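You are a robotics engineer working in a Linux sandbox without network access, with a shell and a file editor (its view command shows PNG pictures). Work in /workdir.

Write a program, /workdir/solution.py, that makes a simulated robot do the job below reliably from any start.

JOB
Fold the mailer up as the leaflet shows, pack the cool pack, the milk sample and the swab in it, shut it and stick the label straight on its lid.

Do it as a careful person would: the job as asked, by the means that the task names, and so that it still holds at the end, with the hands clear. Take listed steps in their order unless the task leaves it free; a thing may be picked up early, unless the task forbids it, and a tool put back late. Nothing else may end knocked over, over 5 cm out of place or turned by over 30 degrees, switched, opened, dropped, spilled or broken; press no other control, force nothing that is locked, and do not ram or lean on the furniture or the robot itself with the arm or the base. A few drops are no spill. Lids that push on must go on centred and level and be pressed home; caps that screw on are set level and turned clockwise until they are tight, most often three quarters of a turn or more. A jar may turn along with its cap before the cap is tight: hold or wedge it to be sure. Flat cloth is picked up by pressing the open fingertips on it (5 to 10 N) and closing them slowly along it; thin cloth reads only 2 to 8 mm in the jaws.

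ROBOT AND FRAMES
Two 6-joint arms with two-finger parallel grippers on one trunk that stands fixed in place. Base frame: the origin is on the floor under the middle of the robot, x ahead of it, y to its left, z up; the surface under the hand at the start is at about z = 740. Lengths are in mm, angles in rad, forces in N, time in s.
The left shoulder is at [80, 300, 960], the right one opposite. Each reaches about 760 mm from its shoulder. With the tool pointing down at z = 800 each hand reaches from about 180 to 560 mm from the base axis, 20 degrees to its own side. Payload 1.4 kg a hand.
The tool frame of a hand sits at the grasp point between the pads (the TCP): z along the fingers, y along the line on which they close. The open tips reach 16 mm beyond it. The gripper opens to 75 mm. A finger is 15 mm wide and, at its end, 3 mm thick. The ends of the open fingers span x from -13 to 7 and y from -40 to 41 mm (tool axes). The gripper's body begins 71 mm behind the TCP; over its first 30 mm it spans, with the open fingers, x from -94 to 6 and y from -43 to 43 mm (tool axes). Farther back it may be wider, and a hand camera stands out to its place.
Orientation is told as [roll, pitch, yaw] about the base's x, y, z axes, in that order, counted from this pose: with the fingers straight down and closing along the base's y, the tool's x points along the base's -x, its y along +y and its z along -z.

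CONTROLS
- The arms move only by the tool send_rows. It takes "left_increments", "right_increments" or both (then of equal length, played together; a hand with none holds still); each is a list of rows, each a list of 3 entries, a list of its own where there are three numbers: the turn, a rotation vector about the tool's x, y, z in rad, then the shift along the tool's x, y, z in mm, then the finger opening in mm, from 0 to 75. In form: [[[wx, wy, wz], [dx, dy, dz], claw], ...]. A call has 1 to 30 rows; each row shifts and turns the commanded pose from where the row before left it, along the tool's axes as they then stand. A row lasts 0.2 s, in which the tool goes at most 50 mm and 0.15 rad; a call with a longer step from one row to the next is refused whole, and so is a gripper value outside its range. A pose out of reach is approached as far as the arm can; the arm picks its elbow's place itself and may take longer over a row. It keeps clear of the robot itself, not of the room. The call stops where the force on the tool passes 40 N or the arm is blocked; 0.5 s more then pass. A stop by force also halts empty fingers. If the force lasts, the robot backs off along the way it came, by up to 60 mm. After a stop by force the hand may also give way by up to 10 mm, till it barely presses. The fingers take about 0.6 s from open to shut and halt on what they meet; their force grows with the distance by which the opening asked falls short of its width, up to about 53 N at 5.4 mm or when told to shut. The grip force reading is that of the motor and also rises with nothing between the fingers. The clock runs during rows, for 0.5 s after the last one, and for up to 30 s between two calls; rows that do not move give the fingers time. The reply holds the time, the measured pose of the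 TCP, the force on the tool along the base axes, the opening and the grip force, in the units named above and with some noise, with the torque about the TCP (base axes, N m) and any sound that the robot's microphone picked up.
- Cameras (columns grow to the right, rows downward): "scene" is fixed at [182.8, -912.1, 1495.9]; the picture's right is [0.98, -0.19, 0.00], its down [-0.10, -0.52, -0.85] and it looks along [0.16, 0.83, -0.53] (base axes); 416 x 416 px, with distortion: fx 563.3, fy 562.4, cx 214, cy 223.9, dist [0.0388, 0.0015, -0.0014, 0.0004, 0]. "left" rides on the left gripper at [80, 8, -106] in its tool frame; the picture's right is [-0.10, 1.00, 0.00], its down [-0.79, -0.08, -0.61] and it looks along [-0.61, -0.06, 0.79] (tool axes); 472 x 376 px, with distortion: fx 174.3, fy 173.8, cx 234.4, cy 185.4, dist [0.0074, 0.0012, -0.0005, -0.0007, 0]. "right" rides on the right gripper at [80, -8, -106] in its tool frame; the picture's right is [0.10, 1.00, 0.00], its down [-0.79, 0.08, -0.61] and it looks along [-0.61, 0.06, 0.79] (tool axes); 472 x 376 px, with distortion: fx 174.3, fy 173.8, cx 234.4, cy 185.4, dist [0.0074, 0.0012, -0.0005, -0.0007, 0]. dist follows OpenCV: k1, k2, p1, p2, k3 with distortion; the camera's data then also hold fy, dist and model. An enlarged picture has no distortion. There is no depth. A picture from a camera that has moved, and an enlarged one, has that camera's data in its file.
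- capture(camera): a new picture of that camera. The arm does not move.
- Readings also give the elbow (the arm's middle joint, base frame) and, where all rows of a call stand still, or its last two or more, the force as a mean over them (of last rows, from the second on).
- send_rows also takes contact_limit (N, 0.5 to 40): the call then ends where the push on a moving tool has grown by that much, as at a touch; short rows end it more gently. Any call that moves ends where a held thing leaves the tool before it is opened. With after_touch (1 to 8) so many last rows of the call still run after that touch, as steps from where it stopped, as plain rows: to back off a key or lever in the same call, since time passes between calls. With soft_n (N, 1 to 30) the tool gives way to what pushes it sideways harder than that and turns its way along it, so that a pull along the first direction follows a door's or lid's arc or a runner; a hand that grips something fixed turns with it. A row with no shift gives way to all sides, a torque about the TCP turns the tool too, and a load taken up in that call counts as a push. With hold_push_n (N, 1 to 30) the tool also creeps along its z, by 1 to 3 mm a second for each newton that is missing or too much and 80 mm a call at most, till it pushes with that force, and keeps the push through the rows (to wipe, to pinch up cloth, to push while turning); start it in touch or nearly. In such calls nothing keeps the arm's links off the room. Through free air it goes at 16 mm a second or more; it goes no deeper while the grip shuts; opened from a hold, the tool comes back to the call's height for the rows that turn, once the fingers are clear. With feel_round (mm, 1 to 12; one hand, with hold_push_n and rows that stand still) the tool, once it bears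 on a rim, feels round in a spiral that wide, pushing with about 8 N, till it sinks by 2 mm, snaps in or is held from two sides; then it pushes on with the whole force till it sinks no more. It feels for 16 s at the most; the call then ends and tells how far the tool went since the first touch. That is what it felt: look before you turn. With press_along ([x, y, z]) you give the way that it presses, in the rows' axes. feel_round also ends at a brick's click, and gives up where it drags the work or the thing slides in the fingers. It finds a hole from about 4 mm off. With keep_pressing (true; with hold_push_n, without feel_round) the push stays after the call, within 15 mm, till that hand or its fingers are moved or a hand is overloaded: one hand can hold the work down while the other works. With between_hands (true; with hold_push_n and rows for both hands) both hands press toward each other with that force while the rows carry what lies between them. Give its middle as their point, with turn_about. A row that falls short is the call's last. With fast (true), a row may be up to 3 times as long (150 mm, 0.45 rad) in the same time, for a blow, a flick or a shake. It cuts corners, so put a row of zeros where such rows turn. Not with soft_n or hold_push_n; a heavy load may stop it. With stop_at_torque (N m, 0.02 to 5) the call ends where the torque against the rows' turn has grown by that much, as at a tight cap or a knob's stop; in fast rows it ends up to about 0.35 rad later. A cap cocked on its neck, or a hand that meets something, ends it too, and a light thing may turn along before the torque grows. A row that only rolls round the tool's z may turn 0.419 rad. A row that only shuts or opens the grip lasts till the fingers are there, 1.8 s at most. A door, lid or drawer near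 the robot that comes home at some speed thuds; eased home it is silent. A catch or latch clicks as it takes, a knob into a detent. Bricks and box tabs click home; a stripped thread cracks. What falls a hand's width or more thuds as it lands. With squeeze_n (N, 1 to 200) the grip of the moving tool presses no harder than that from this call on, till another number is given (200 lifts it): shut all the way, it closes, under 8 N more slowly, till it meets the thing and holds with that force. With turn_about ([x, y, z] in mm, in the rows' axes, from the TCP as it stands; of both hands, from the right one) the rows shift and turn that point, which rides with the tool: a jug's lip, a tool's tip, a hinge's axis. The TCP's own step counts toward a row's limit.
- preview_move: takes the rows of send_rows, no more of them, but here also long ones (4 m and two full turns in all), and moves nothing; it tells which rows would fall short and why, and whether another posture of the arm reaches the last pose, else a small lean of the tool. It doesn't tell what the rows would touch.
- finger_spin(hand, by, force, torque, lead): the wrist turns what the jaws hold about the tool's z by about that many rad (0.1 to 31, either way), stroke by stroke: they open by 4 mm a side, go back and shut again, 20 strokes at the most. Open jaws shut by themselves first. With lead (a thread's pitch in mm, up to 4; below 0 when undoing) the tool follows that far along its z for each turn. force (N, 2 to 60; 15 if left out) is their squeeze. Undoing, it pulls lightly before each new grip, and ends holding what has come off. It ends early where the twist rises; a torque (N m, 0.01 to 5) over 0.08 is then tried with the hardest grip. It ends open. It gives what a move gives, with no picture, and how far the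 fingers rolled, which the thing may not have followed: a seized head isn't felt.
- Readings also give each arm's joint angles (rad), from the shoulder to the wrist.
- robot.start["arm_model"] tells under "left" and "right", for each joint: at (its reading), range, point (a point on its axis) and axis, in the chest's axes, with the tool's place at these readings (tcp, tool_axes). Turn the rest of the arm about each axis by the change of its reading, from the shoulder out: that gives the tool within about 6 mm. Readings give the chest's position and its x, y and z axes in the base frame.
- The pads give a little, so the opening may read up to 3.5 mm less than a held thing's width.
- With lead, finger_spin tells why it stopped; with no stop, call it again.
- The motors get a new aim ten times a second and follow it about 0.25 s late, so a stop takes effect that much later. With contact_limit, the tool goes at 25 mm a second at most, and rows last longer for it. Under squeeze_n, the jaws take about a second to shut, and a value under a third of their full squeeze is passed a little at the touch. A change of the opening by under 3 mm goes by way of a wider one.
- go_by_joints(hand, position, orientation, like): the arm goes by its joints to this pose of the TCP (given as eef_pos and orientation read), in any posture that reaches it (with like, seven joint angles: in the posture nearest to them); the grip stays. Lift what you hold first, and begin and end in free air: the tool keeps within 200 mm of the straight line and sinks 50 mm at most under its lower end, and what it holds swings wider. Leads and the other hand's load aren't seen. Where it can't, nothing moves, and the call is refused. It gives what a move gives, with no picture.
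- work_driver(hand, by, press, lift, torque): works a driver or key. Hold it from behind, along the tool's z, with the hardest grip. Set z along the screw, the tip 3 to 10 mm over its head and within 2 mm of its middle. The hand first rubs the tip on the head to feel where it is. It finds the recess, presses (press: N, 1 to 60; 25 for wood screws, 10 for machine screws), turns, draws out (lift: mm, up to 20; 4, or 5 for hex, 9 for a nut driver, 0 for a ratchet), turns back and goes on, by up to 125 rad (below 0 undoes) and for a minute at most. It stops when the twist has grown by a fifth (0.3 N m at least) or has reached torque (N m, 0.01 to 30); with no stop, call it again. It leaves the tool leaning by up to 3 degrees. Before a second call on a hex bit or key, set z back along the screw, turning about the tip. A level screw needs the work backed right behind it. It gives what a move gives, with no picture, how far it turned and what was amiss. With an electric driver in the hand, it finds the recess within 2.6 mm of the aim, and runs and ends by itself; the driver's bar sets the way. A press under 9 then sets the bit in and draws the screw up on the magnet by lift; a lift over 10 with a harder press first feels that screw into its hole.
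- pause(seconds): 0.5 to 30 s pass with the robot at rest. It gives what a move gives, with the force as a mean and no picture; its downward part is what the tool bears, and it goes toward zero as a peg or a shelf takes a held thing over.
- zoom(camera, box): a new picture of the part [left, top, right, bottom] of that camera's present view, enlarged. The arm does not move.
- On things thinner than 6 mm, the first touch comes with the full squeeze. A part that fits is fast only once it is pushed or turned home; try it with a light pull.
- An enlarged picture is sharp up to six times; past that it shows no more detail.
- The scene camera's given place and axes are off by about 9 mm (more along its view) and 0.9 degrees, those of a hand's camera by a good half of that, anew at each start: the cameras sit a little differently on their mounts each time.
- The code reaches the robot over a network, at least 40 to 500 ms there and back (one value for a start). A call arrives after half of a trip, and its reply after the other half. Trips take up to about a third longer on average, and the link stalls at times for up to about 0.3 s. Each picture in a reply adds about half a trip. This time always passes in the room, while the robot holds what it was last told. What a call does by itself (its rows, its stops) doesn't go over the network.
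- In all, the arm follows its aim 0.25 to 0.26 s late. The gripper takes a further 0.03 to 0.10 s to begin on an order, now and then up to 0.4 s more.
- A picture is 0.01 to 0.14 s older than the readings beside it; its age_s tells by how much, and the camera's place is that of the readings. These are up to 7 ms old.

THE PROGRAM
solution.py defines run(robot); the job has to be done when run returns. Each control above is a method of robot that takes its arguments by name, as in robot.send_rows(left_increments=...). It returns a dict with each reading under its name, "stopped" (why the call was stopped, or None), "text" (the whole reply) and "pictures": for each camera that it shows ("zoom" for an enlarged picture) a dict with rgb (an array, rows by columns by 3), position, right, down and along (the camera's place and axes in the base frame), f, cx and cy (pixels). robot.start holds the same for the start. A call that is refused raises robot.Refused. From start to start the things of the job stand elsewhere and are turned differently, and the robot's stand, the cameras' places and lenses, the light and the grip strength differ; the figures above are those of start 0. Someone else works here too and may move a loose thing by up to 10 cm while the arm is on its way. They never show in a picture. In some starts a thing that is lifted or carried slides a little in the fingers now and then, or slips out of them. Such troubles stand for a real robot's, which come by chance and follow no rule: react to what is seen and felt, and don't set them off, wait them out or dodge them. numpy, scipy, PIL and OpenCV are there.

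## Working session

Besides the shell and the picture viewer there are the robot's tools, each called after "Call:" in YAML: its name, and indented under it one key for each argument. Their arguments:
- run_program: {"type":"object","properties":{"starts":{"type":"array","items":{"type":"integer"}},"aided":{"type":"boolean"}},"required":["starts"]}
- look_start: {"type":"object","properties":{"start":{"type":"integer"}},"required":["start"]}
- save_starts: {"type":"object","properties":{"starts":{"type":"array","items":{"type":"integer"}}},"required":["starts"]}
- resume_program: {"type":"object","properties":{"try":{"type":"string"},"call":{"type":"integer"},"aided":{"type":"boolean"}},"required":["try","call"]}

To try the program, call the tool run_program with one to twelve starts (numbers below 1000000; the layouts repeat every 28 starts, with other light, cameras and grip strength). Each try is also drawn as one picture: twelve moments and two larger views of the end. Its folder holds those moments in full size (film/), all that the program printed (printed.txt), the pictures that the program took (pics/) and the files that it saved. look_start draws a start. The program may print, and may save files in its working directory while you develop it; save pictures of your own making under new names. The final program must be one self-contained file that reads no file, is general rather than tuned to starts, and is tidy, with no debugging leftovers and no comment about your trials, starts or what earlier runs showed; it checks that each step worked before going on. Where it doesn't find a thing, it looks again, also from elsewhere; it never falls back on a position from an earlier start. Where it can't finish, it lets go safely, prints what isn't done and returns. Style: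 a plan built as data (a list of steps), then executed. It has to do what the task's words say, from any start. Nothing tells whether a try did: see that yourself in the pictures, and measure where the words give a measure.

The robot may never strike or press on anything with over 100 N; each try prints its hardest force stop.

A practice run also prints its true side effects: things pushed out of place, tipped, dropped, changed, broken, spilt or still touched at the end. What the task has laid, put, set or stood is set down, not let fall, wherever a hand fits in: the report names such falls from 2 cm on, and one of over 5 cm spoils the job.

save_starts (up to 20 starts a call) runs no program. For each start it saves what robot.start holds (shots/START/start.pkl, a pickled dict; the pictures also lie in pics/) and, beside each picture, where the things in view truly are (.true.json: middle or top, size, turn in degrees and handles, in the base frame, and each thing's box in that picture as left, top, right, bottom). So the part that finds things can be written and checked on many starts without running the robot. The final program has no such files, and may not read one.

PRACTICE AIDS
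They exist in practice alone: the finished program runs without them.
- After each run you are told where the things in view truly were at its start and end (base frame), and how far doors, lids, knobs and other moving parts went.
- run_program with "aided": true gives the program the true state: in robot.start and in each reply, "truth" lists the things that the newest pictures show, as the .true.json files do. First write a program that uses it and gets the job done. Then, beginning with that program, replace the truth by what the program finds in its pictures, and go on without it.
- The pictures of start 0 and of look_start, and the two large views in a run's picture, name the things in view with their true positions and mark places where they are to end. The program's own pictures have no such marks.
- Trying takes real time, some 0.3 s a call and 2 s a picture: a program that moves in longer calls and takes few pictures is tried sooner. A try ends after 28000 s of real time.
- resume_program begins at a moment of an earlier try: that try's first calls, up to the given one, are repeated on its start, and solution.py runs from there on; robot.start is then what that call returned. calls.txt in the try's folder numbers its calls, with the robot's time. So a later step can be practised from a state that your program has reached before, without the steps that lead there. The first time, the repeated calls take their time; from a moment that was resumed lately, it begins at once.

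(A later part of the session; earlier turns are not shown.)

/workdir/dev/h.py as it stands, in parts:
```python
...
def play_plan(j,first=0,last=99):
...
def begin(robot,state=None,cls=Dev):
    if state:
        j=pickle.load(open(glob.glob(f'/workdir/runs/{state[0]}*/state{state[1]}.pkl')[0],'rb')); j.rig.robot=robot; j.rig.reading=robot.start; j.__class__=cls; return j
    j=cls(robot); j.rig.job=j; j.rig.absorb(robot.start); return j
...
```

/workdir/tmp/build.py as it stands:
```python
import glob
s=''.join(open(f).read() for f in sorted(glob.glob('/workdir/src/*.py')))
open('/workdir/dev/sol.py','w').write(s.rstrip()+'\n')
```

```bash
cd /workdir && cat src/h_job.py src/i_plan.py
```

```text
# ---------------------------------------------------------------- the steps

class Job(Hands):
    """The steps of the job.  Each goes on from what is seen, and raises Trouble unless it has worked."""

    def check(self, flap, least):
        self.look()
        if self.box.angles[flap] < least:
            raise Trouble(f"the {title(flap)} stands at only {self.box.angles[flap]:.0f} degrees")

    def rise(self, flap, u, v):
        """How high over the table a point of a flap is."""
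        return apply(self.box.frame(flap), (u, v, 0))[2]

    def check_raised(self, flap, u, v):
        self.look()
        if self.rise(flap, u, v) < 12:
            raise Trouble(f"the {title(flap)} still lies on the table")

    def lift_front(self):
        if self.rise("front", -120, 0) < 12:
            self.press(self.left, vec(25, 5, 2.5), stance(-25, 10, 30), 16)
            self.expect("front", 18, 0, 45)
            self.prise(self.right, -U, vec(-59, -50, 0), 61, lambda lean: stance(90, -lean, -3))
            self.check_raised("front", -120, 0)

    def fold_front(self):
        def leaning(angle):
            return stance(90, np.interp(angle, [20, 50, 110, 140], [-8, -11, -11, -5]), -np.clip((angle - 70) / 2.5, 0, 25))

        self.press(self.left, vec(35, 38, 2.5), stance(-50, 0, 20), 18)
        self.go(self.left, [At(push=-18 * UP - 4 * U)])
        self.crease(self.right, "front", (-106, -55), leaning, 151, 14,
                    grip_at=lambda angle: np.interp(angle, [35, 85], [72, 26]))
        for s in (1, -1):
            self.expect(("front ear", s), -28, -50, 10)
        self.lift_off(self.right, 45)
        self.lift_off(self.left)
        self.check("front", 72)

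    def fold_front_ear(self, s):
        arm, holder, ear = self.arm[s], self.arm[-s], ("front ear", s)
        self.press(holder, vec(30, -70 * s, 2.5), stance(20 * s, 0, -25 * s), 10)
        self.crease(arm, ear, (-97, 128 * s), lambda a: stance(s * np.interp(a, [0, 140], [55, -45]), 0, 12 * s), 150)
        self.lift_off(arm, 50)
        self.lift_off(holder)
        self.expect("front", self.box.angles["front"], 50, 110)
        self.check(ear, 76)

    def right_front(self):
        """Stands the front wall upright, which folding its ears has bent back."""
        if self.box.angles["front"] < 85:
            self.press(self.left, vec(35, 38, 2.5), stance(-50, 0, 20), 12)
            self.crease(self.right, "front", (-106, -55), lambda a: stance(90, -11, -10), 97, 0, 0.5)
            self.expect("front", 88, 60, 110)
            self.lift_off(self.right, 45)
            self.lift_off(self.left)
            self.check("front", 83)

    def lift_back_ear(self, s):
        ear = ("back ear", s)
        if self.rise(ear, 85, 143.5 * s) < 12:
            self.press(self.arm[-s], vec(80, -15 * s, 2.5), stance(0, -10, -12 * s), 15)
            self.expect(ear, 22, 0, 45)
            self.prise(self.arm[s], V * s, vec(85, 87.6 * s, 0), 56, lambda lean: stance(0, 0, lean * s))
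            self.check_raised(ear, 85, 143.5 * s)

    def fold_back_ear(self, s):
        arm, holder, ear = self.arm[s], self.arm[-s], ("back ear", s)
        self.press(holder, vec(80, -15 * s, 2.5), stance(0, -10, -12 * s), 15)
        self.crease(arm, ear, (85, 130.5 * s), lambda a: stance(0, -5, s * np.clip(a / 4, 3, 25)), 150, 13)
        self.lift_off(arm, 45)
        self.lift_off(holder)
        self.check(ear, 76)

    def expect_strip(self, s, likely, others):
        """Notes the shape that a side's strip is likely to have, and those it may have instead."""
        self.box.angles.update(zip(strip(s), likely))
        self.unsure.update({name: [] for name in strip(s)})
        self.unsure["outer", s] = [dict(zip(strip(s), shape)) for shape in [likely] + others]

    def lift_side(self, s):
        flap = ("inner", s)
        if self.rise(flap, 0, 219.5 * s) < 12:
            self.press(self.arm[-s], vec(0, -20 * s, 2.5), stance(0, 0, -10 * s), 16)
            self.expect_strip(s, (0, 4, 18), STRIP_LIFTED)
            self.prise(self.arm[s], V * s, vec(0, 154.5 * s, 0), 65, lambda lean: stance(0, 0, lean * s))
            self.check_raised(flap, 0, 219.5 * s)

    def swing_back(self, s, start, end, lean):
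        """Turns the back wall up by one of its ears, gripped firmly; the other hand hands it over."""
        arm, partner, ear = self.arm[s], self.arm[-s], ("back ear", s)

        def at(angle):
            F = self.box.bent({ear: 90, "back": angle}).frame(ear)
            return At(apply(F, (95, 124 * s, CARD / 2)), stance(0, lean + start - angle + 3 * s))

        self.pinch(arm, at(start).p, at(start).R, 32, 36)
        if partner.engaged:
            self.shift_held(BOX_POSES)
            self.release(partner)
        self.go(arm, [at(a) for a in spaced(start, end, 4)[1:]] + [At(push=-2 * UP)], 8)
        self.box.angles.update({ear: 90, "back": end})

    def shift_held(self, needs):
        """While both hands hold the mailer, takes it to where these poses can be reached."""
        goal = self.work_place(needs)
        if goal is not self.box.place:
            grips = {arm: self.aimed(arm) for arm in self.arm.values()}
            self.rig.move({arm: [At(M[:3, 3], M[:3, :3]), At()] for arm, M in grips.items()}, goal, 6)
            self.box.place = goal

    def raise_back(self):
        """Leaves the left hand holding the back wall up by its ear."""
        if self.box.angles["back"] < 25:
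            self.swing_back(-1, self.box.angles["back"], 45, np.clip((350 - self.box.place[0, 3]) / 2, 0, 30))
        self.swing_back(1, self.box.angles["back"], 90, 0)
        hinge, M = vec(59, 87.6, 0), self.aimed(self.left)
        self.go(self.left, [At(hinge + about(UP, -15) @ (M[:3, 3] - hinge), about(UP, -15) @ M[:3, :3]),
                            At(push=-6 * UP), At()], 8)
        self.box.angles["back ear", 1] = 75
        self.expect("back", 88, 30, 100)

    def stroke(self, s, keys):
        """Waypoints that push a side's strip through shapes, each with the finger's bite and lean."""
        def at(outer, top, inner, bite, grip, lean, across, down):
            box, R = self.box.bent(dict(zip(strip(s), (outer, top, inner)))), stance(0, lean)
            push = -s * V * across - UP * down
            p = self.touching(self.arm[s], box, ("inner", s), (-8, (219.5 - bite) * s), R, bite, grip, INNER)
            return At(p + push * (0.4, 0.4, 0.1), R, grip, push)

        return [at(*key) for a, b in zip(keys, keys[1:]) for key in np.linspace(a, b, 5)[:-1]] + [at(*keys[-1])]

    def stand_strip(self, s):
        arm, rest = self.arm[s], [self.box.angles[name] for name in strip(s)]
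        bite = np.clip(self.rise(("inner", s), 0, 219.5 * s) - 2, 8, 19)
        path = self.stroke(s, [(*rest, bite, 0, -5, 1.5, 0), (6, 30, 22, bite, 0, -10, 2.5, 0),
                               (25, 36, 30, bite, 0, -18, 1.3, 0), (50, 45, 28, bite, 0, -26, 1, 0),
                               (80, 52, 22, bite, 0, -32, 1, 1)])
        self.reach(arm, path[0].p + 10 * s * V + 14 * UP, path[0].R)
        self.expect_strip(s, (44, 31, 5), STRIP_LIFTED + STRIP_SPRUNG)
        self.go(arm, [At(path[0].p + 10 * s * V)] + path, 8)
        self.rig.wait(2)
        self.go(arm, [At(at.p + 6 * UP, push=NONE) for at in path[:9:-2]] + [At(path[10].p + 25 * s * V + 6 * UP)], 12)

    def roll_strip(self, s):
        """The crease that gives first takes all the bending, so the finger begins close to the wall's top."""
        arm = self.arm[s]
        path = self.stroke(s, [(45, 12, 22, 42, 40, -26, 0, 0), (68, 14, 26, 47, 44, -30, 1.5, 0),
                               (90, 22, 32, 50, 48, -32, 3.5, 1.5), (90, 55, 34, 51, 48, -32, 2.5, 4),
                               (86, 85, 38, 48, 46, -32, 1, 5), (90, 90, 55, 34, 42, -32, 0, 4),
                               (90, 88, 70, 22, 36, -32, -1, 5), (90, 86, 82, 14, 22, -32, 0, 6)])
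        if not arm.engaged:
            self.reach(arm, path[0].p + 30 * s * V, path[0].R, 40)
        self.expect_strip(s, STRIP_LOCKED, STRIP_SPRUNG)
        self.go(arm, [At(path[0].p + 10 * s * V, path[0].R, 40)] + path, 8)

    def lock_strip(self, s, clicks):
        """Wipes down the double wall while pinching it, till its tabs click; then presses them home."""
        arm = self.arm[s]
        for lean, tightest, force in [(5, 9, 6), (8, 7, 10), (3, 5, 14), (8, 9, 4), (5, 5, 10)]:
            if self.rig.clicks < clicks:
                self.go(arm, [At(vec(-8, 86.5 * s, 26), stance(0, -32, -lean * s), 21, NONE)], 8)
                self.go(arm, [At(vec(-8, 87 * s, 23), push=-force * UP), At(vec(-8, 87 * s, 12), grip=tightest), At(), At(),
                              At(vec(-8, 87 * s, 7), grip=15), At()], 1.2)
        self.go(arm, [At(vec(-8, 87 * s, 16), stance(0, -32), 22, NONE), At(vec(-8, 86 * s, 76))], 12)
        self.go(arm, [At(grip=3), At(), At(vec(-8, 85.5 * s, 67))], 5)
        self.go(arm, [At(vec(-8, 85.5 * s, 62), push=-16 * UP), At(), At()], 5)
        self.lift_off(arm)

    def close_side(self, s):
        """Rolls a side wall over its ears, while the other hand holds the mailer."""
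        holder, clicks = self.arm[-s], self.rig.clicks + 2
        if self.box.angles["outer", s] < 78:
            if s < 0:
                self.raise_back()
                self.look()
            else:
                self.pinch(holder, vec(-60, -35, 38), stance(90, -2, -40))
                self.go(holder, [At(push=-4 * UP)])
            if self.box.angles["outer", s] < 20 and self.box.angles["inner", s] < 25:
                self.stand_strip(s)
            self.roll_strip(s)
            self.lock_strip(s, clicks)
            self.release(holder)
            self.check(("outer", s), 78)
        self.box.angles.update(zip(strip(s), STRIP_LOCKED))

    def pack(self, name):
        """Puts an item in; one that lies awkwardly is first set down nearer, for another grip."""
        for _ in range(2):
            goal = self.box.place @ PACKED[name]
            self.carry(name, [goal] + self.spare_places(name, self.box.points()))
            if norm((self.items[name] - goal)[:3, 3]) < 1:
                place, score = fit_marks(self.look(), ITEMS[name].marks[:1], self.items[name], (6, 3))
                place = inverse(self.box.place) @ place
                if score > 0.2 and (abs(place[:2, 3]) < (40, 62)).all():
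                    self.packed[name] = place
                    del self.items[name]
                    return
        raise Trouble(f"the {name} isn't in the box")

    def lid_stance(self, s):
        return stance(-90 * s, (90 - self.box.angles["back"] - self.box.angles["lid"]) * 1.4, 45 * s)

    def fold_wing(self, s):
        arm, holder = self.arm[s], self.arm[-s]
        self.pinch(holder, apply(self.box.frame("lid"), (218, -47 * s, CARD / 2)), self.lid_stance(-s), 70, 40)
        self.crease(arm, ("wing", s), (190, 120 * s),
                    lambda a: stance(-90 * s, np.interp(a, [0, 160], [15, -20]), 45 * s), 142, run_up=24)
        self.release(arm, 0, 50)
        self.release(holder, 40, 80)
        self.expect("lid", self.box.angles["lid"], -25, 40)
        self.check(("wing", s), 72)

    def back_up(self):
        """Sets the right fingertips behind the back wall, so that the box can't slide away.

        Returns their waypoint for each force that they have to take.
        """
        R = stance(0, 22, -58)
        p = self.touching(self.right, self.box, "back", (103, -8), R)
        self.reach(self.right, p + 20 * U, R)
        self.go(self.right, [At(p)], 6)
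        return lambda force: At(p - 0.4 * force * U, push=-force * U)

    def back_off(self):
        self.go(self.right, [At(self.aimed(self.right)[:3, 3] + 20 * U, push=NONE)], 8)
        self.right.engaged = False

    def fold_tuck(self):
        arm, rest, peak = self.left, self.box.angles["tuck"], 86
        grip = pose((260, 20, CARD / 2), self.box.frame("lid")[:3, :3].T @ self.lid_stance(1))
        backing = self.back_up()

        def at(angle, force):
            M = self.box.bent({"tuck": angle}).frame("tuck") @ grip
            return At(M[:3, 3] + 0.4 * force * U, M[:3, :3], 0, force * U), backing(force)

        self.pinch(arm, *at(rest, 0)[0][:2], 65, 40)
        self.expect("tuck", 0.6 * peak, 0, 90)
        self.both(arm, self.right, [at(a, 0.4 + a / 90) for a in spaced(rest, peak, 6)] + [(At(), At())] * 25
                  + [at(a, 0) for a in spaced(peak, 0.6 * peak, 6)], 20)
        self.release(arm, 24, 65)
        self.back_off()
        self.expect("lid", self.box.angles["lid"], -25, 40)
        self.check("tuck", 38)

    def shut_lid(self):
        """Straddles the lid's front edge: one finger steers the tuck in, the other keeps the lid down."""
        arm, rest = self.left, self.box.angles["tuck"]
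        rise = 180 - self.box.angles["back"] - self.box.angles["lid"]
        backing = self.back_up()

        def at(rise, tuck, free, force, down):
            box = self.box.bent({"lid": 180 - self.box.angles["back"] - rise, "tuck": tuck})
            near, far = apply(box.frame("tuck"), (273, -8, 0)), apply(box.frame("lid"), (203, -8, 0))
            lean = np.degrees(np.arctan2(near[2] - far[2], far[0] - near[0]))
            tilt = about(V, np.interp(free, [0, 1], [min(lean, -10), -10]))
            grip = np.interp(free, [0, 1], [norm(far - near), 66])
            p = near + tilt[:, 0] * grip / 2 if lean > -10 else far - tilt[:, 0] * grip / 2
            return At(p + 0.4 * force * U, tilt @ about(U, -25) @ stance(-90), grip, force * U - down * UP), backing(force)

        keys = [(rise + 10, rest, 0, 0, 0), (rise - 10, rest + 5, 0, 0, 0.5), (68, rest + 10, 0, 0, 1),
                (52, 68, 0, 0.3, 1.5), (45, 80, 0, 1.5, 1), (41, 95, 0, 2.5, 1), (39, 108, 0, 3.5, 1),
                (30, 109, 0, 3.5, 1), (23, 106, 0, 2.5, 2), (20, 104, 1, 0, 2), (10, 100, 1, 0, 3),
                (0, 95, 1, 0, 5), (-3, 92, 1, 0, 9)]
        pairs = [at(*key) for a, b in zip(keys, keys[1:]) for key in np.linspace(a, b, 4)[:-1]] + [at(*keys[-1])]
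        self.reach(arm, *pairs[0][0][:3])
        self.expect("lid", 180 - self.box.angles["back"], -10, 105)
        self.expect("tuck", 85, 40, 110)
        self.both(arm, self.right, pairs, 8)
        self.rig.wait(3)
        self.back_off()
        self.lift_off(arm, 50)
        self.check("lid", 172 - self.box.angles["back"])

    def label_stance(self):
        """The pinch on the label's free end, with the camera on the side that leaves the arm more room."""
        def room(R):
            return min(self.right.slack(self.right.posture(self.label @ pose(p, R)), 36).min()
                       for p in (vec(-29, 0, 2) - 35 * R[:, 2], vec(15, 0, 90)))

        usual, other = (about(V, -40) @ stance(yaw) for yaw in (90, -90))
        return usual if room(usual) > min(room(other), 2) else other

    def stick_label(self):
        arm, rig, start, end = self.right, self.rig, vec(-29, 0, 2), vec(-26, -10, 63)
        self.label = self.inspect(arm, "label", self.label)
        R, slope = self.label_stance(), vec(1 - cos(55), 0, sin(55))
        self.make_ready(poses((-1, end + 17 * slope, R, 10), (-1, end + 77 * slope + 22 * UP, R, 0),
                              (-1, end + vec(-55, 0, 30), R, 10), (1, (-28, -10, 61), stance(-90, 0, 25), 0)))
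        self.travel(arm, self.label @ pose(start - 35 * R[:, 2], R), 36)
        arm.engaged = True
        rig.move({arm: [At(start), At(), At(vec(-25, 0, 15), grip=14), At(grip=0), At(), At(), At()]}, self.label, 5)
        rig.move({arm: [At(vec(-32, 0, 0) + far * slope) for far in spaced(20, 110, 10)]}, self.label, 5)
        arm.load = lattice((0, -30, 0), (80, 30, 0), 10).reshape(-1, 3) @ about(V, 65).T @ R
        path = [At(end + far * slope) for far in spaced(77, 17, 6)] + [At(push=-UP)]
        self.reach(arm, path[0].p + 22 * UP, R)
        self.go(arm, path, 5)
        arm.load = NO_POINTS
        self.press(self.left, vec(15, -10, 62), stance(-90, 12, 35), 8)
        p = self.aimed(arm)[:3, 3]
        self.go(arm, [At(grip=10), At(), At(), At(p - 12 * U - 3 * UP), At(p - 30 * U - 3 * UP), At(p - 60 * U + 20 * UP)], 4)
        arm.engaged = False
        self.lift_off(self.left)
        self.press(self.left, vec(-28, -10, 61), stance(-90, 0, 25), 8)
        self.lift_off(self.left)

    def stand_back(self):
        self.let_go()
        for arm in self.arm.values():
            with suppress(Trouble):
                self.park(arm)

    def perform(self, step):
        """Does a step, and after a mishap looks again and does it anew.  Tells whether it worked."""
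        for attempt in range(TRIES):
            try:
                if attempt and self.leaflet is not None:
                    self.let_go()
                    self.look(far=32)
                if step.needs:
                    self.make_ready(step.needs)
                step.action(self, *step.arguments)
                return True
            except Trouble as trouble:
                print(f"Trying to {step.words}: {trouble}.")
        return False
# ---------------------------------------------------------------- the plan

Step = namedtuple("Step", "words action arguments needs", defaults=[(), ()])
TRIES = 4
SIDES = {1: "left", -1: "right"}

FRONT_POSES = together((-1, (-99, -50, 44), stance(90, -4, -3), 72), (1, (25, 5, 2), stance(-25, 10, 30), 0))
UPRIGHT_POSES = poses((-1, (-85, -55, 47), stance(90, -11, -10), 0), (1, (35, 38, 16), stance(-50, 0, 20), 0))
FRONT_EAR_POSES = {s: poses((s, (-101, 111 * s, 40), stance(55 * s, 0, 12 * s), 0),
                            (-s, (30, -70 * s, 16), stance(20 * s, 0, -25 * s), 0)) for s in SIDES}
BACK_EAR_POSES = {s: poses((s, (85, 154 * s, 14), stance(0, -5, 4 * s), 0),
                           (-s, (80, -15 * s, 16), stance(0, -10, -12 * s), 0)) for s in SIDES}
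STRIP_POSES = {s: poses((s, (0, 201 * s, 14), stance(0, 0, 8 * s), 56),
                        (-s, (0, -20 * s, 16), stance(0, 0, -10 * s), 0)) for s in SIDES}
BACK_POSES = poses((-1, (93, -88, 70), stance(0, -3), 36), (-1, (85, -88, 60), stance(0, -25), 0),
                   (1, (85, 88, 90), stance(0, 3), 36))
ROLL_POSES = {s: poses((s, (-8, 80 * s, 57), stance(0, -32), 53), (s, (-8, 235 * s, 14), stance(0, -5), 0))
              for s in SIDES}
LID_POSES = poses((-1, (87, -8, 45), stance(0, 22, -58), 0), (1, (94, -8, 211), stance(-90, -10, 25), 64),
                  (1, (-54, -8, 63), stance(-90, -10, 25), 66), (1, (68, 66, 248), stance(-90, 3, 45), 40),
                  *[(s, (92, 120 * s, 131), stance(-90 * s, 15, 45 * s), 0) for s in SIDES])
BOX_POSES = poses((1, (23, 94, 37), stance(-10, -42, 9), 0)) + ROLL_POSES[-1] + ROLL_POSES[1] + LID_POSES

PLAN = [
    Step("measure the arms against the blank", Job.calibrate_arms),
    Step("find the things on the table", Job.survey_table),
    Step("lift the front wall off the table", Job.lift_front, (), FRONT_POSES),
    Step("fold the front wall up", Job.fold_front, (), FRONT_POSES),
    *[Step(f"fold the {SIDES[s]} front ear in", Job.fold_front_ear, (s,), FRONT_EAR_POSES[s]) for s in SIDES],
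    Step("stand the front wall upright", Job.right_front, (), UPRIGHT_POSES),
    *[Step(f"{verb} the {SIDES[s]} back ear", action, (s,), BACK_EAR_POSES[s])
      for s in SIDES for verb, action in (("lift", Job.lift_back_ear), ("fold", Job.fold_back_ear))],
    *[Step(f"lift the {SIDES[s]} side off the table", Job.lift_side, (s,), STRIP_POSES[s]) for s in SIDES],
    Step("raise the back wall and roll the right side over its ears", Job.close_side, (-1,), BACK_POSES),
    Step("roll the left side over its ears", Job.close_side, (1,), ROLL_POSES[1][:1]),
    *[Step(f"pack the {name}", Job.pack, (name,)) for name in ITEMS],
    *[Step(f"fold the lid's {SIDES[s]} wing", Job.fold_wing, (s,), LID_POSES) for s in SIDES],
    Step("fold the tuck flap", Job.fold_tuck, (), LID_POSES),
    Step("shut the lid", Job.shut_lid, (), LID_POSES),
    Step("stick the label on the lid", Job.stick_label),
]


def run(robot):
    job = Job(robot)
    for number, step in enumerate(PLAN):
        if not job.perform(step):
            print("Not done: " + "; ".join(step.words for step in PLAN[number:]) + ".")
            break
    job.stand_back()
```

```bash
cd /workdir && python tmp/build.py && cat > solution.py <<'E'
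import sys; sys.path.insert(0,'/workdir/dev')
from h import *
@guarded
def run(robot):
    j=begin(robot,('068_start7',372),Watch)
    play_plan(j,14)
E
cat src/f_bench.py
```

```text
# ---------------------------------------------------------------- keeping track

class Bench:
    """What is known of the things on the table, and the looking that keeps it true."""

    def __init__(self, robot):
        self.rig = Rig(robot)
        self.left, self.right, self.arm = self.rig.left, self.rig.right, self.rig.arm
        self.tint = dict.fromkeys(("left", "right", "scene"), USUAL_TINT)
        self.box = self.label = self.leaflet = self.edge = None
        self.items, self.packed, self.views, self.unsure = {}, {}, [], {}

    def fixtures(self):
        """Points on the leaflet and on the label feeder, or wherever they may be."""
        if self.label is None:
            low = lattice((150, -620, TABLE + 78), (750, 560, TABLE + 78), 18).reshape(-1, 3)
            return np.vstack([low] + [apply(on_table(585, y, 0), LEAFLET) for y in (-300, 100)])
        return np.vstack([apply(self.leaflet, LEAFLET), apply(self.label, FEEDER)])

    def obstacles(self, but=None):
        places = self.items | {name: self.box.place @ place for name, place in self.packed.items()}
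        items = [apply(place, ITEMS[name].points()) for name, place in places.items() if name != but]
        return np.vstack([self.fixtures()] + items + ([self.box.points()] if self.box else []))

    def travel(self, arm, goal, grip=None, but=None):
        """Takes a hand to goal by a free route; an idle hand in its way is parked first."""
        grip, partner = arm.grip if grip is None else grip, self.arm[-arm.side]
        if not partner.engaged and self.rig.crowded(arm, goal, grip):
            self.park(partner)
        try:
            self.rig.travel(arm, goal, grip, self.obstacles(but))
        except NoRoute:
            if partner.engaged:
                raise
            self.park(partner)
            self.rig.travel(arm, goal, grip, self.obstacles(but))

    def go_to_any(self, arm, tips):
        """Takes a hand to the first of these poses that is free and within its reach."""
        things = cKDTree(self.obstacles())
        for tip in tips:
            with suppress(NoRoute):
                if arm.reaches(tip, 3, arm.grip) and arm.gap(tip, arm.grip, things) > 16:
                    return self.travel(arm, tip)
        raise NoRoute(f"the {arm.name} hand has nowhere to look from")

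    def park(self, arm):
        self.rig.travel(arm, pose((330, 300 * arm.side, 950), stance()), arm.grip, self.obstacles())

    def masked(self, view):
        for arm in self.arm.values():
            tip = self.rig.tip(arm)
            view.hide(apply(tip, arm.hand(self.rig.width(arm))), 10)
            view.hide(arm.links(tip), 45)
        return view

    def view(self, arm, points=None, slack=1):
        """A new view from a hand's camera, enlarged as far as still holds the points."""
        q, lens, frame = arm.joints(self.rig.read(arm)), self.rig.lens[arm.name], None
        if points is not None:
            local, size = apply(inverse(arm.camera(q)), points), vec(*lens["rgb"].shape[1::-1])
            pixels = (local[:, :2] / local[:, 2:].clip(20) * lens["f"] + (lens["cx"], lens["cy"])).clip(0, size)
            half = size / 2 * np.clip(((np.ptp(pixels, axis=0) + 24) / size).max(), 0.25, 1)
            middle = ((pixels.min(0) + pixels.max(0)) / 2).clip(half, size - half)
            frame = np.r_[middle - half, middle + half].round()
        picture = self.rig.picture(arm.name, frame)
        q = arm.joints(camera_place(picture) @ inverse(arm.mount))
        return self.masked(View(picture, arm.camera(q), self.tint[arm.name], slack))

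    def scene_view(self):
        picture = self.rig.picture("scene")
        return self.masked(View(picture, camera_place(picture), self.tint["scene"]))

    def view_from(self, arm, tips, points=None):
        self.go_to_any(arm, tips)
        return self.view(arm, points)

    def find_mailer(self):
        views = [self.scene_view()] + [self.view(arm) for arm in self.arm.values()]
        for arm in (self.left, self.right, None):
            place, score = find_blank(views)
            if score > 0.3:
                self.box = Mailer(place)
                return
            if arm:
                views.append(self.view_from(arm, [pose((340, 190 * arm.side, 960), stance(0, 0, 15 * arm.side))]))
        raise Trouble("the mailer isn't to be seen")

    def stations(self, arm, count):
        """Poses from which a hand sees the blank, as unlike each other as they can be."""
        chance, things, found = np.random.default_rng(arm.side + 1), cKDTree(self.obstacles()), []
        for _ in range(500):
            yaw, lean_u, lean_v = chance.uniform((-100, -42, -12), (65, 22, 50))
            target = apply(self.box.place, chance.uniform((-30, -50, 0), (90, 50, 0)))
            tip = arm.sighting(target, stance(yaw * arm.side, lean_u, lean_v * arm.side), chance.uniform(260, 380))
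            if tip[2, 3] > TABLE + 100 and len(found) < 4 * count and arm.reaches(tip, 7, 75):
                if arm.gap(tip, 75, things) > 24 and not self.rig.crowded(arm, tip, 75):
                    found.append(arm.posture(tip))
        chosen = [arm.posture(arm.aim)]
        while len(chosen) <= min(count, len(found)):
            chosen.append(max(found, key=lambda q: min(norm(q - other) for other in chosen)))
        q = chosen.pop(0)
        while chosen:
            q = chosen.pop(np.linalg.norm(np.subtract(chosen, q), axis=1).argmin())
            yield arm.tip_at(q)

    def sight_blank(self, arm):
        """Where the camera is, going by the blank alone: a view, or None if that doesn't fit."""
        view = self.view(arm, slack=25)
        swivel_to_blank(view, self.box)
        if fit_mailer(self.box, [view], np.zeros(20), (20, 14, 9, 6, 4, 3, 2, 2))[2] < 35:
            return None
        self.tint[arm.name] = (self.tint[arm.name] + view.tint_at(self.box.points())) / 2
        return view

    def sight_fingertips(self, arm):
        spot = apply(self.box.place, 20 * U) - 45 * U
        self.travel(arm, pose(spot + 105 * UP, stance()), 75)
        self.rig.move({arm: [At(spot + 65 * UP), At()]})
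        view = self.view(arm, apply(self.rig.tip(arm), lattice((-30, -55, 0), (30, 55, 0), 10).reshape(-1, 3)))
        self.rig.move({arm: [At(spot + 105 * UP)]})
        return view, find_fingertips(view, arm.mount)

    def calibrate_arms(self):
        """Learns how far the arms' readings are off, with the flat blank as the measure."""
        self.find_mailer()
        sightings, tips, self.views = [], {}, []
        for arm in self.arm.values():
            self.park(self.arm[-arm.side])
            for tip in self.stations(arm, 17):
                with suppress(NoRoute):
                    self.rig.travel(arm, tip, 75, self.obstacles())
                    if view := self.sight_blank(arm):
                        self.views.append(view)
                        sightings.append((arm, arm.joints(self.rig.read(arm)), inverse(self.box.place) @ view.place))
            if sum(own is arm for own, _, _ in sightings) < 10:
                raise Trouble(f"the {arm.name} camera has seen too little of the blank")
            tips[arm] = self.sight_fingertips(arm)
        self.box.place, misfits = calibrate(self.box.place, sightings, tips)
        for view, (_, _, camera) in zip(self.views, sightings):
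            view.move_to(self.box.place @ camera)
        for arm in self.arm.values():
            arm.aim = self.rig.tip(arm)
            self.rig.move({arm: [At()]})
        if np.percentile(misfits, 70) > 3.5:
            raise Trouble("the views of the blank don't agree")

    def scan(self, arm, attempt=0):
        """Views of the table on this arm's side; from other places at each attempt."""
        s, shift = arm.side, 35 * vec(sin(120 * attempt), cos(120 * attempt) - 1)
        return [self.view_from(arm, [pose((*(vec(x, y) + shift) * (1, s), z), stance(yaw * s, lean)) for z in (975, 950, 925)])
                for x, y, yaw, lean in ((400, 200, -80, -5), (370, 420, -85, 0), (450, 290, 0, -12))]

    def search(self, views, marks, level):
        """Roughly where a thing with these marks stands, anywhere before the leaflet."""
        ahead, aside, _ = np.moveaxis(apply(inverse(self.leaflet), np.insert(TABLE_GRID, 2, TABLE, -1)), -1, 0)
        allowed = (TABLE_GRID[..., 0] > self.edge - 30) & ((ahead < 0) | (abs(aside) > 260))
        return max((find_marks(view, marks, level, allowed) for view in views), key=lambda found: found[1])

    def survey_table(self):
        """Finds the table's edge, the leaflet, the label and the things to pack."""
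        left, right = self.scan(self.left), self.scan(self.right)
        views = left + right + self.views[::3]
        self.leaflet, self.edge = find_leaflet(views), find_table_edge(views)
        self.label = self.inspect(self.right, "label", self.search(right, LABEL_MARKS, LABEL_LEVEL)[0])
        for name, item in ITEMS.items():
            place, score = self.search(left, item.marks, TABLE)
            self.items[name] = place if score > 0.35 else self.inspect(self.left, name, place)

    def inspect(self, arm, name, place):
        """The exact place of the label or an item, seen from close by; if it has gone, it is sought."""
        marks, level = (ITEMS[name].marks, TABLE) if name in ITEMS else (LABEL_MARKS, LABEL_LEVEL)
        for attempt in range(4):
            if attempt:
                place = self.search(self.scan(arm, attempt - 1), marks, level)[0]
            bearing = np.degrees(np.arctan2(place[1, 3] - 300 * arm.side, place[0, 3] - 60))
            tips = [arm.sighting(place[:3, 3], about(UP, bearing) @ stance(yaw * arm.side, lean, 0), far)
                    for lean in (8, -5, -18, -30) for yaw in (0, -80) for far in (240, 290)]
            with suppress(NoRoute):
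                view = self.view_from(arm, tips, apply(place, block(190, 190, 30, 60)))
                place, score = fit_marks([view], marks, place)
                if score > 0.45:
                    return place
        raise Trouble(f"the {name} isn't to be seen")

    def box_views(self):
        """Views of the mailer from the hands that are free, each from its own side."""
        free = [arm for arm in self.arm.values() if not arm.engaged]
        middle = pose(self.box.place[:3, 3], about(UP, np.clip(wrap(heading(self.box.place)), -15, 15)))
        for arm in free:
            s = arm.side
            self.go_to_any(arm, [middle @ pose((u, v * s, z), stance(0, lean, 15 * s)) for z in (150, 185)
                                 for u, lean in ((0, 0), (25, 6), (-40, -8), (55, 10)) for v in (185, 150, 225)])
        return [self.view(arm, self.box.points()) for arm in free]

    def expect(self, flap, angle, least, most):
        """Notes where a flap is likely to be, and between which angles the next look has to seek it."""
        self.box.angles[flap] = angle
        self.unsure[flap] = [{flap: other} for other in np.arange(least, most + 1, 5)]

    def look(self, far=0):
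        """Brings the mailer's place and folds up to date; it may have gone as far as this, in mm."""
        for far in (far, 120):
            if self.track(views := self.box_views(), far):
                self.unsure = {}
                return views
        raise Trouble("the mailer isn't as it should be")

    def track(self, views, far):
        box = self.box
        if far:
            box = seek_mailer(box, views, far, max(int(far / 14), 4))
        spread = np.r_[8, 8, 3, 0, [12 if name in self.unsure else 3 for name in NAMES[1:]]]
        box = Mailer(fit_mailer(box, views, spread, (12, 8, 5))[0].place, box.angles)
        for flap in NAMES:
            if self.unsure.get(flap):
                box = max((box.bent(shape) for shape in self.unsure[flap]),
                          key=lambda guess: np.dot(agreement(guess, views, offspring(flap)), (1, -0.25)))
        box = fit_mailer(box, views, spread, (6, 4, 3, 2, 2))[0]
        found, expected = agreement(box, views)
        if found > 0.4 * expected:
            self.box = box
        return self.box is box
```

Call:
resume_program:
  try: "068_start7"
  call: 372
  aided: true

```text
start 7: the program ran to its end; ended at 1345 s after 284 calls; force stops 0; side effects: none; picture: runs/070_start7/film.png
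truly, at the start (base frame, mm): mailer middle [392.0, -43.0, 741.0], turned -83.0 degrees; cool pack middle [525.0, 230.0, 750.0], turned 53.0 degrees; mailer inside top [396.0, -42.0, 743.0], turned -83.0 degrees; milk sample middle [261.0, 276.0, 757.0], turned -55.0 degrees; swab middle [453.0, 373.0, 748.0], turned -63.0 degrees; label middle [358.0, -398.0, 815.0], turned -78.0 degrees; mailer left inner wall middle [369.0, 145.0, 741.0], turned to 0.0 degrees (shut 90.0, open 0.0); mailer left wall top middle [373.0, 112.0, 741.0], turned to 0.0 degrees (shut 90.0, open 0.0); mailer front wall middle [303.0, -53.0, 741.0], turned to 0.0 degrees (shut 90.0, open 0.0); mailer left outer wall middle [377.0, 78.0, 741.0], turned to -0.0 degrees (shut 90.0, open 0.0); mailer right front ear middle [318.0, -166.0, 741.0], turned to -0.0 degrees (shut 90.0, open 0.0); mailer left front ear middle [291.0, 60.0, 741.0], turned to -0.0 degrees (shut 90.0, open 0.0); mailer left back ear middle [466.0, 81.0, 741.0], turned to 0.0 degrees (shut 90.0, open 0.0); mailer right outer wall middle [406.0, -163.0, 741.0], turned to -0.0 degrees (shut 90.0, open 0.0); mailer right wall top middle [411.0, -197.0, 741.0], turned to 0.0 degrees (shut 90.0, open 0.0); mailer right inner wall middle [415.0, -230.0, 741.0], turned to 0.0 degrees (shut 90.0, open 0.0)
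truly, at the end (base frame, mm): mailer middle [377.0, -5.0, 741.0], turned -70.0 degrees; cool pack middle [392.0, -32.0, 753.0], turned 20.0 degrees; mailer inside top [381.0, -4.0, 743.0], turned -70.0 degrees; milk sample middle [369.0, 30.0, 760.0], turned -155.0 degrees; swab middle [381.0, -24.0, 771.0], turned -19.0 degrees; label middle [397.0, -10.0, 802.0], turned -69.0 degrees; label feeder middle [395.0, -390.0, 777.0], turned -78.0 degrees; mailer left wall top middle [347.0, 77.0, 803.0], turned to 87.7 degrees (shut 90.0, open 0.0); mailer right wall top middle [407.0, -88.0, 802.0], turned to 92.1 degrees (shut 90.0, open 0.0); mailer right front ear middle [375.0, -100.0, 772.0], turned to 89.5 degrees (shut 90.0, open 0.0); mailer left back ear middle [380.0, 89.0, 773.0], turned to 89.5 degrees (shut 90.0, open 0.0); mailer left outer wall middle [346.0, 80.0, 772.0], turned to 89.5 degrees (shut 90.0, open 0.0); mailer left inner wall middle [348.0, 73.0, 773.0], turned to 91.6 degrees (shut 90.0, open 0.0); mailer left lid wing middle [357.0, 70.0, 777.0], turned to 95.8 degrees (shut 90.0, open 0.0); mailer right outer wall middle [409.0, -91.0, 772.0], turned to 89.5 degrees (shut 90.0, open 0.0); mailer right inner wall middle [406.0, -84.0, 772.0], turned to 87.2 degrees (shut 90.0, open 0.0)
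truly, parts that move: mailer left inner wall turns from 90 (shut) to 0 (open) degrees: 0 at the start, 0 to 100.5 on the way, 91.6 at the end; mailer left wall top turns from 90 (shut) to 0 (open) degrees: 0 at the start, 0 to 87.9 on the way, 87.7 at the end; mailer front wall turns from 90 (shut) to 0 (open) degrees: 0 at the start, 0 to 88.9 on the way, 86.2 at the end; mailer left outer wall turns from 90 (shut) to 0 (open) degrees: -0 at the start, -0 to 90.4 on the way, 89.5 at the end; mailer right front ear turns from 90 (shut) to 0 (open) degrees: -0 at the start, -0 to 89.5 on the way, 89.5 at the end; mailer left front ear turns from 90 (shut) to 0 (open) degrees: -0 at the start, -0 to 90 on the way, 89.5 at the end; mailer left back ear turns from 90 (shut) to 0 (open) degrees: 0 at the start, 0 to 90 on the way, 89.5 at the end; mailer right outer wall turns from 90 (shut) to 0 (open) degrees: -0 at the start, -0 to 89.5 on the way, 89.5 at the end
```

```bash
cd /workdir && cat runs/070_start7/brief.txt | cut -c1-260
```

```text
14 roll the left side over its ears @ 372
  400 look  (-1.1,0.1,-0.1) drift1 lo=90 lt=88 li=91 | err tuck+7 lfe-6 lbe-13 lo-4 
15 pack the cool pack @ 400
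  403 inspect cool pack (-1.2,-2.0,0.5) moved 2
  414 carried cool pack (400.0,240.0,0.0) err (3.8,0.3,-0.5) tilt 0
  417 inspect cool pack (-3.8,-0.4,0.5) moved 0
  428 carried cool pack (369.4,-12.4,-1.2) err (0.4,1.5,-0.3) tilt 0
  434 look  (-0.9,0.6,-0.0) drift1  | err tuck+9 lfe-7 lbe-12 
16 pack the milk sample @ 434
  437 inspect milk sample (-1.0,0.1,54.5) moved 3
  451 carried milk sample (368.9,48.6,-121.2) err (-0.8,2.4,-55.4) tilt 0
  457 look  (-1.2,-1.5,0.4) drift2  | err tuck+10 lfe-8 lbe-11 
17 pack the swab @ 457
  460 inspect swab (1.8,-1.3,1.5) moved 3
  466 inspect swab (1.8,-1.3,0.5) moved 0
  472 inspect swab (1.7,-2.3,1.5) moved 1
  TROUBLE 475 sol.Trouble: the swab isn't where it was seen @ approach:1610 < carry:1619 < carry:114 < pack:1832 < perform:1964
  481 look  (-1.3,-2.0,0.5) drift2  | err tuck+10 lfe-8 lbe-11 lo-4 ro-5 
  484 inspect swab (0.7,-1.3,0.5) moved 1
  490 inspect swab (1.7,-1.3,0.5) moved 1
  496 inspect swab (1.7,-1.3,0.5) moved 0
  TROUBLE 499 sol.Trouble: the swab isn't where it was seen @ approach:1610 < carry:1619 < carry:114 < pack:1832 < perform:1964
  505 look  (-0.6,-2.1,0.7) drift2  | err tuck+10 lfe-8 lbe-10 lo-5 rfe-4 ro-7 
  508 inspect swab (0.7,-1.3,1.5) moved 1
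  514 inspect swab (1.7,-2.3,1.5) moved 1
  520 inspect swab (1.7,-2.3,1.5) moved 0
  531 carried swab (366.3,-6.1,-45.4) err (-4.7,-3.2,4.9) tilt 0
  537 look  (-1.2,-1.6,0.5) drift2  | err tuck+10 lfe-8 lbe-9 lo-6 rfe-5 ro-7 
18 fold the lid's left wing @ 537
  553 look  (0.1,-1.7,0.0) drift4 lw=96 lid=-1 | err tuck+11 lfe-8 lbe-9 rfe-6 ro-8 
19 fold the lid's right wing @ 553
  569 look  (0.0,0.6,0.4) drift6 rw=92 lid=-1 | err tuck+9 lfe-7 lbe-7 lo-4 rfe-7 ro-6 
20 fold the tuck flap @ 569
  585 look  (-0.5,0.3,0.4) drift2 tuck=50 lid=-1 | err lfe-7 lbe-7 rfe-8 ro-4 
21 shut the lid @ 585
  601 look  (-0.3,-0.5,0.2) drift2 lid=98 tuck=81 | err lfe-8 lbe-9 rfe-8 
22 stick the label on the lid @ 601
  604 inspect label (-2.7,-0.4,-0.5) moved 0
  604 slide to (380.0,0.0,20.0)
  619 look  (-1.8,-0.6,0.4) drift3  | err lfe-8 lbe-9 rfe-8 
  619 slide to (380.0,0.0,20.0)
  634 look  (-1.3,-0.5,0.4) drift0  | err lfe-8 lbe-9 rfe-8 
END cpu67 floor=0 front=86 back=85 lid=98 tuck=81 lfe=90 lbe=90 lw=96 lo=90 lt=88 li=92 rfe=90 rbe=90 rw=92 ro=90 rt=92 ri=87 cool(5.1,-30.0,0.1) milk(4.6,36.1,-174.9) swab(-2.5,-18.8,-38.9) labe(17.3,-11.0,1.1)
```

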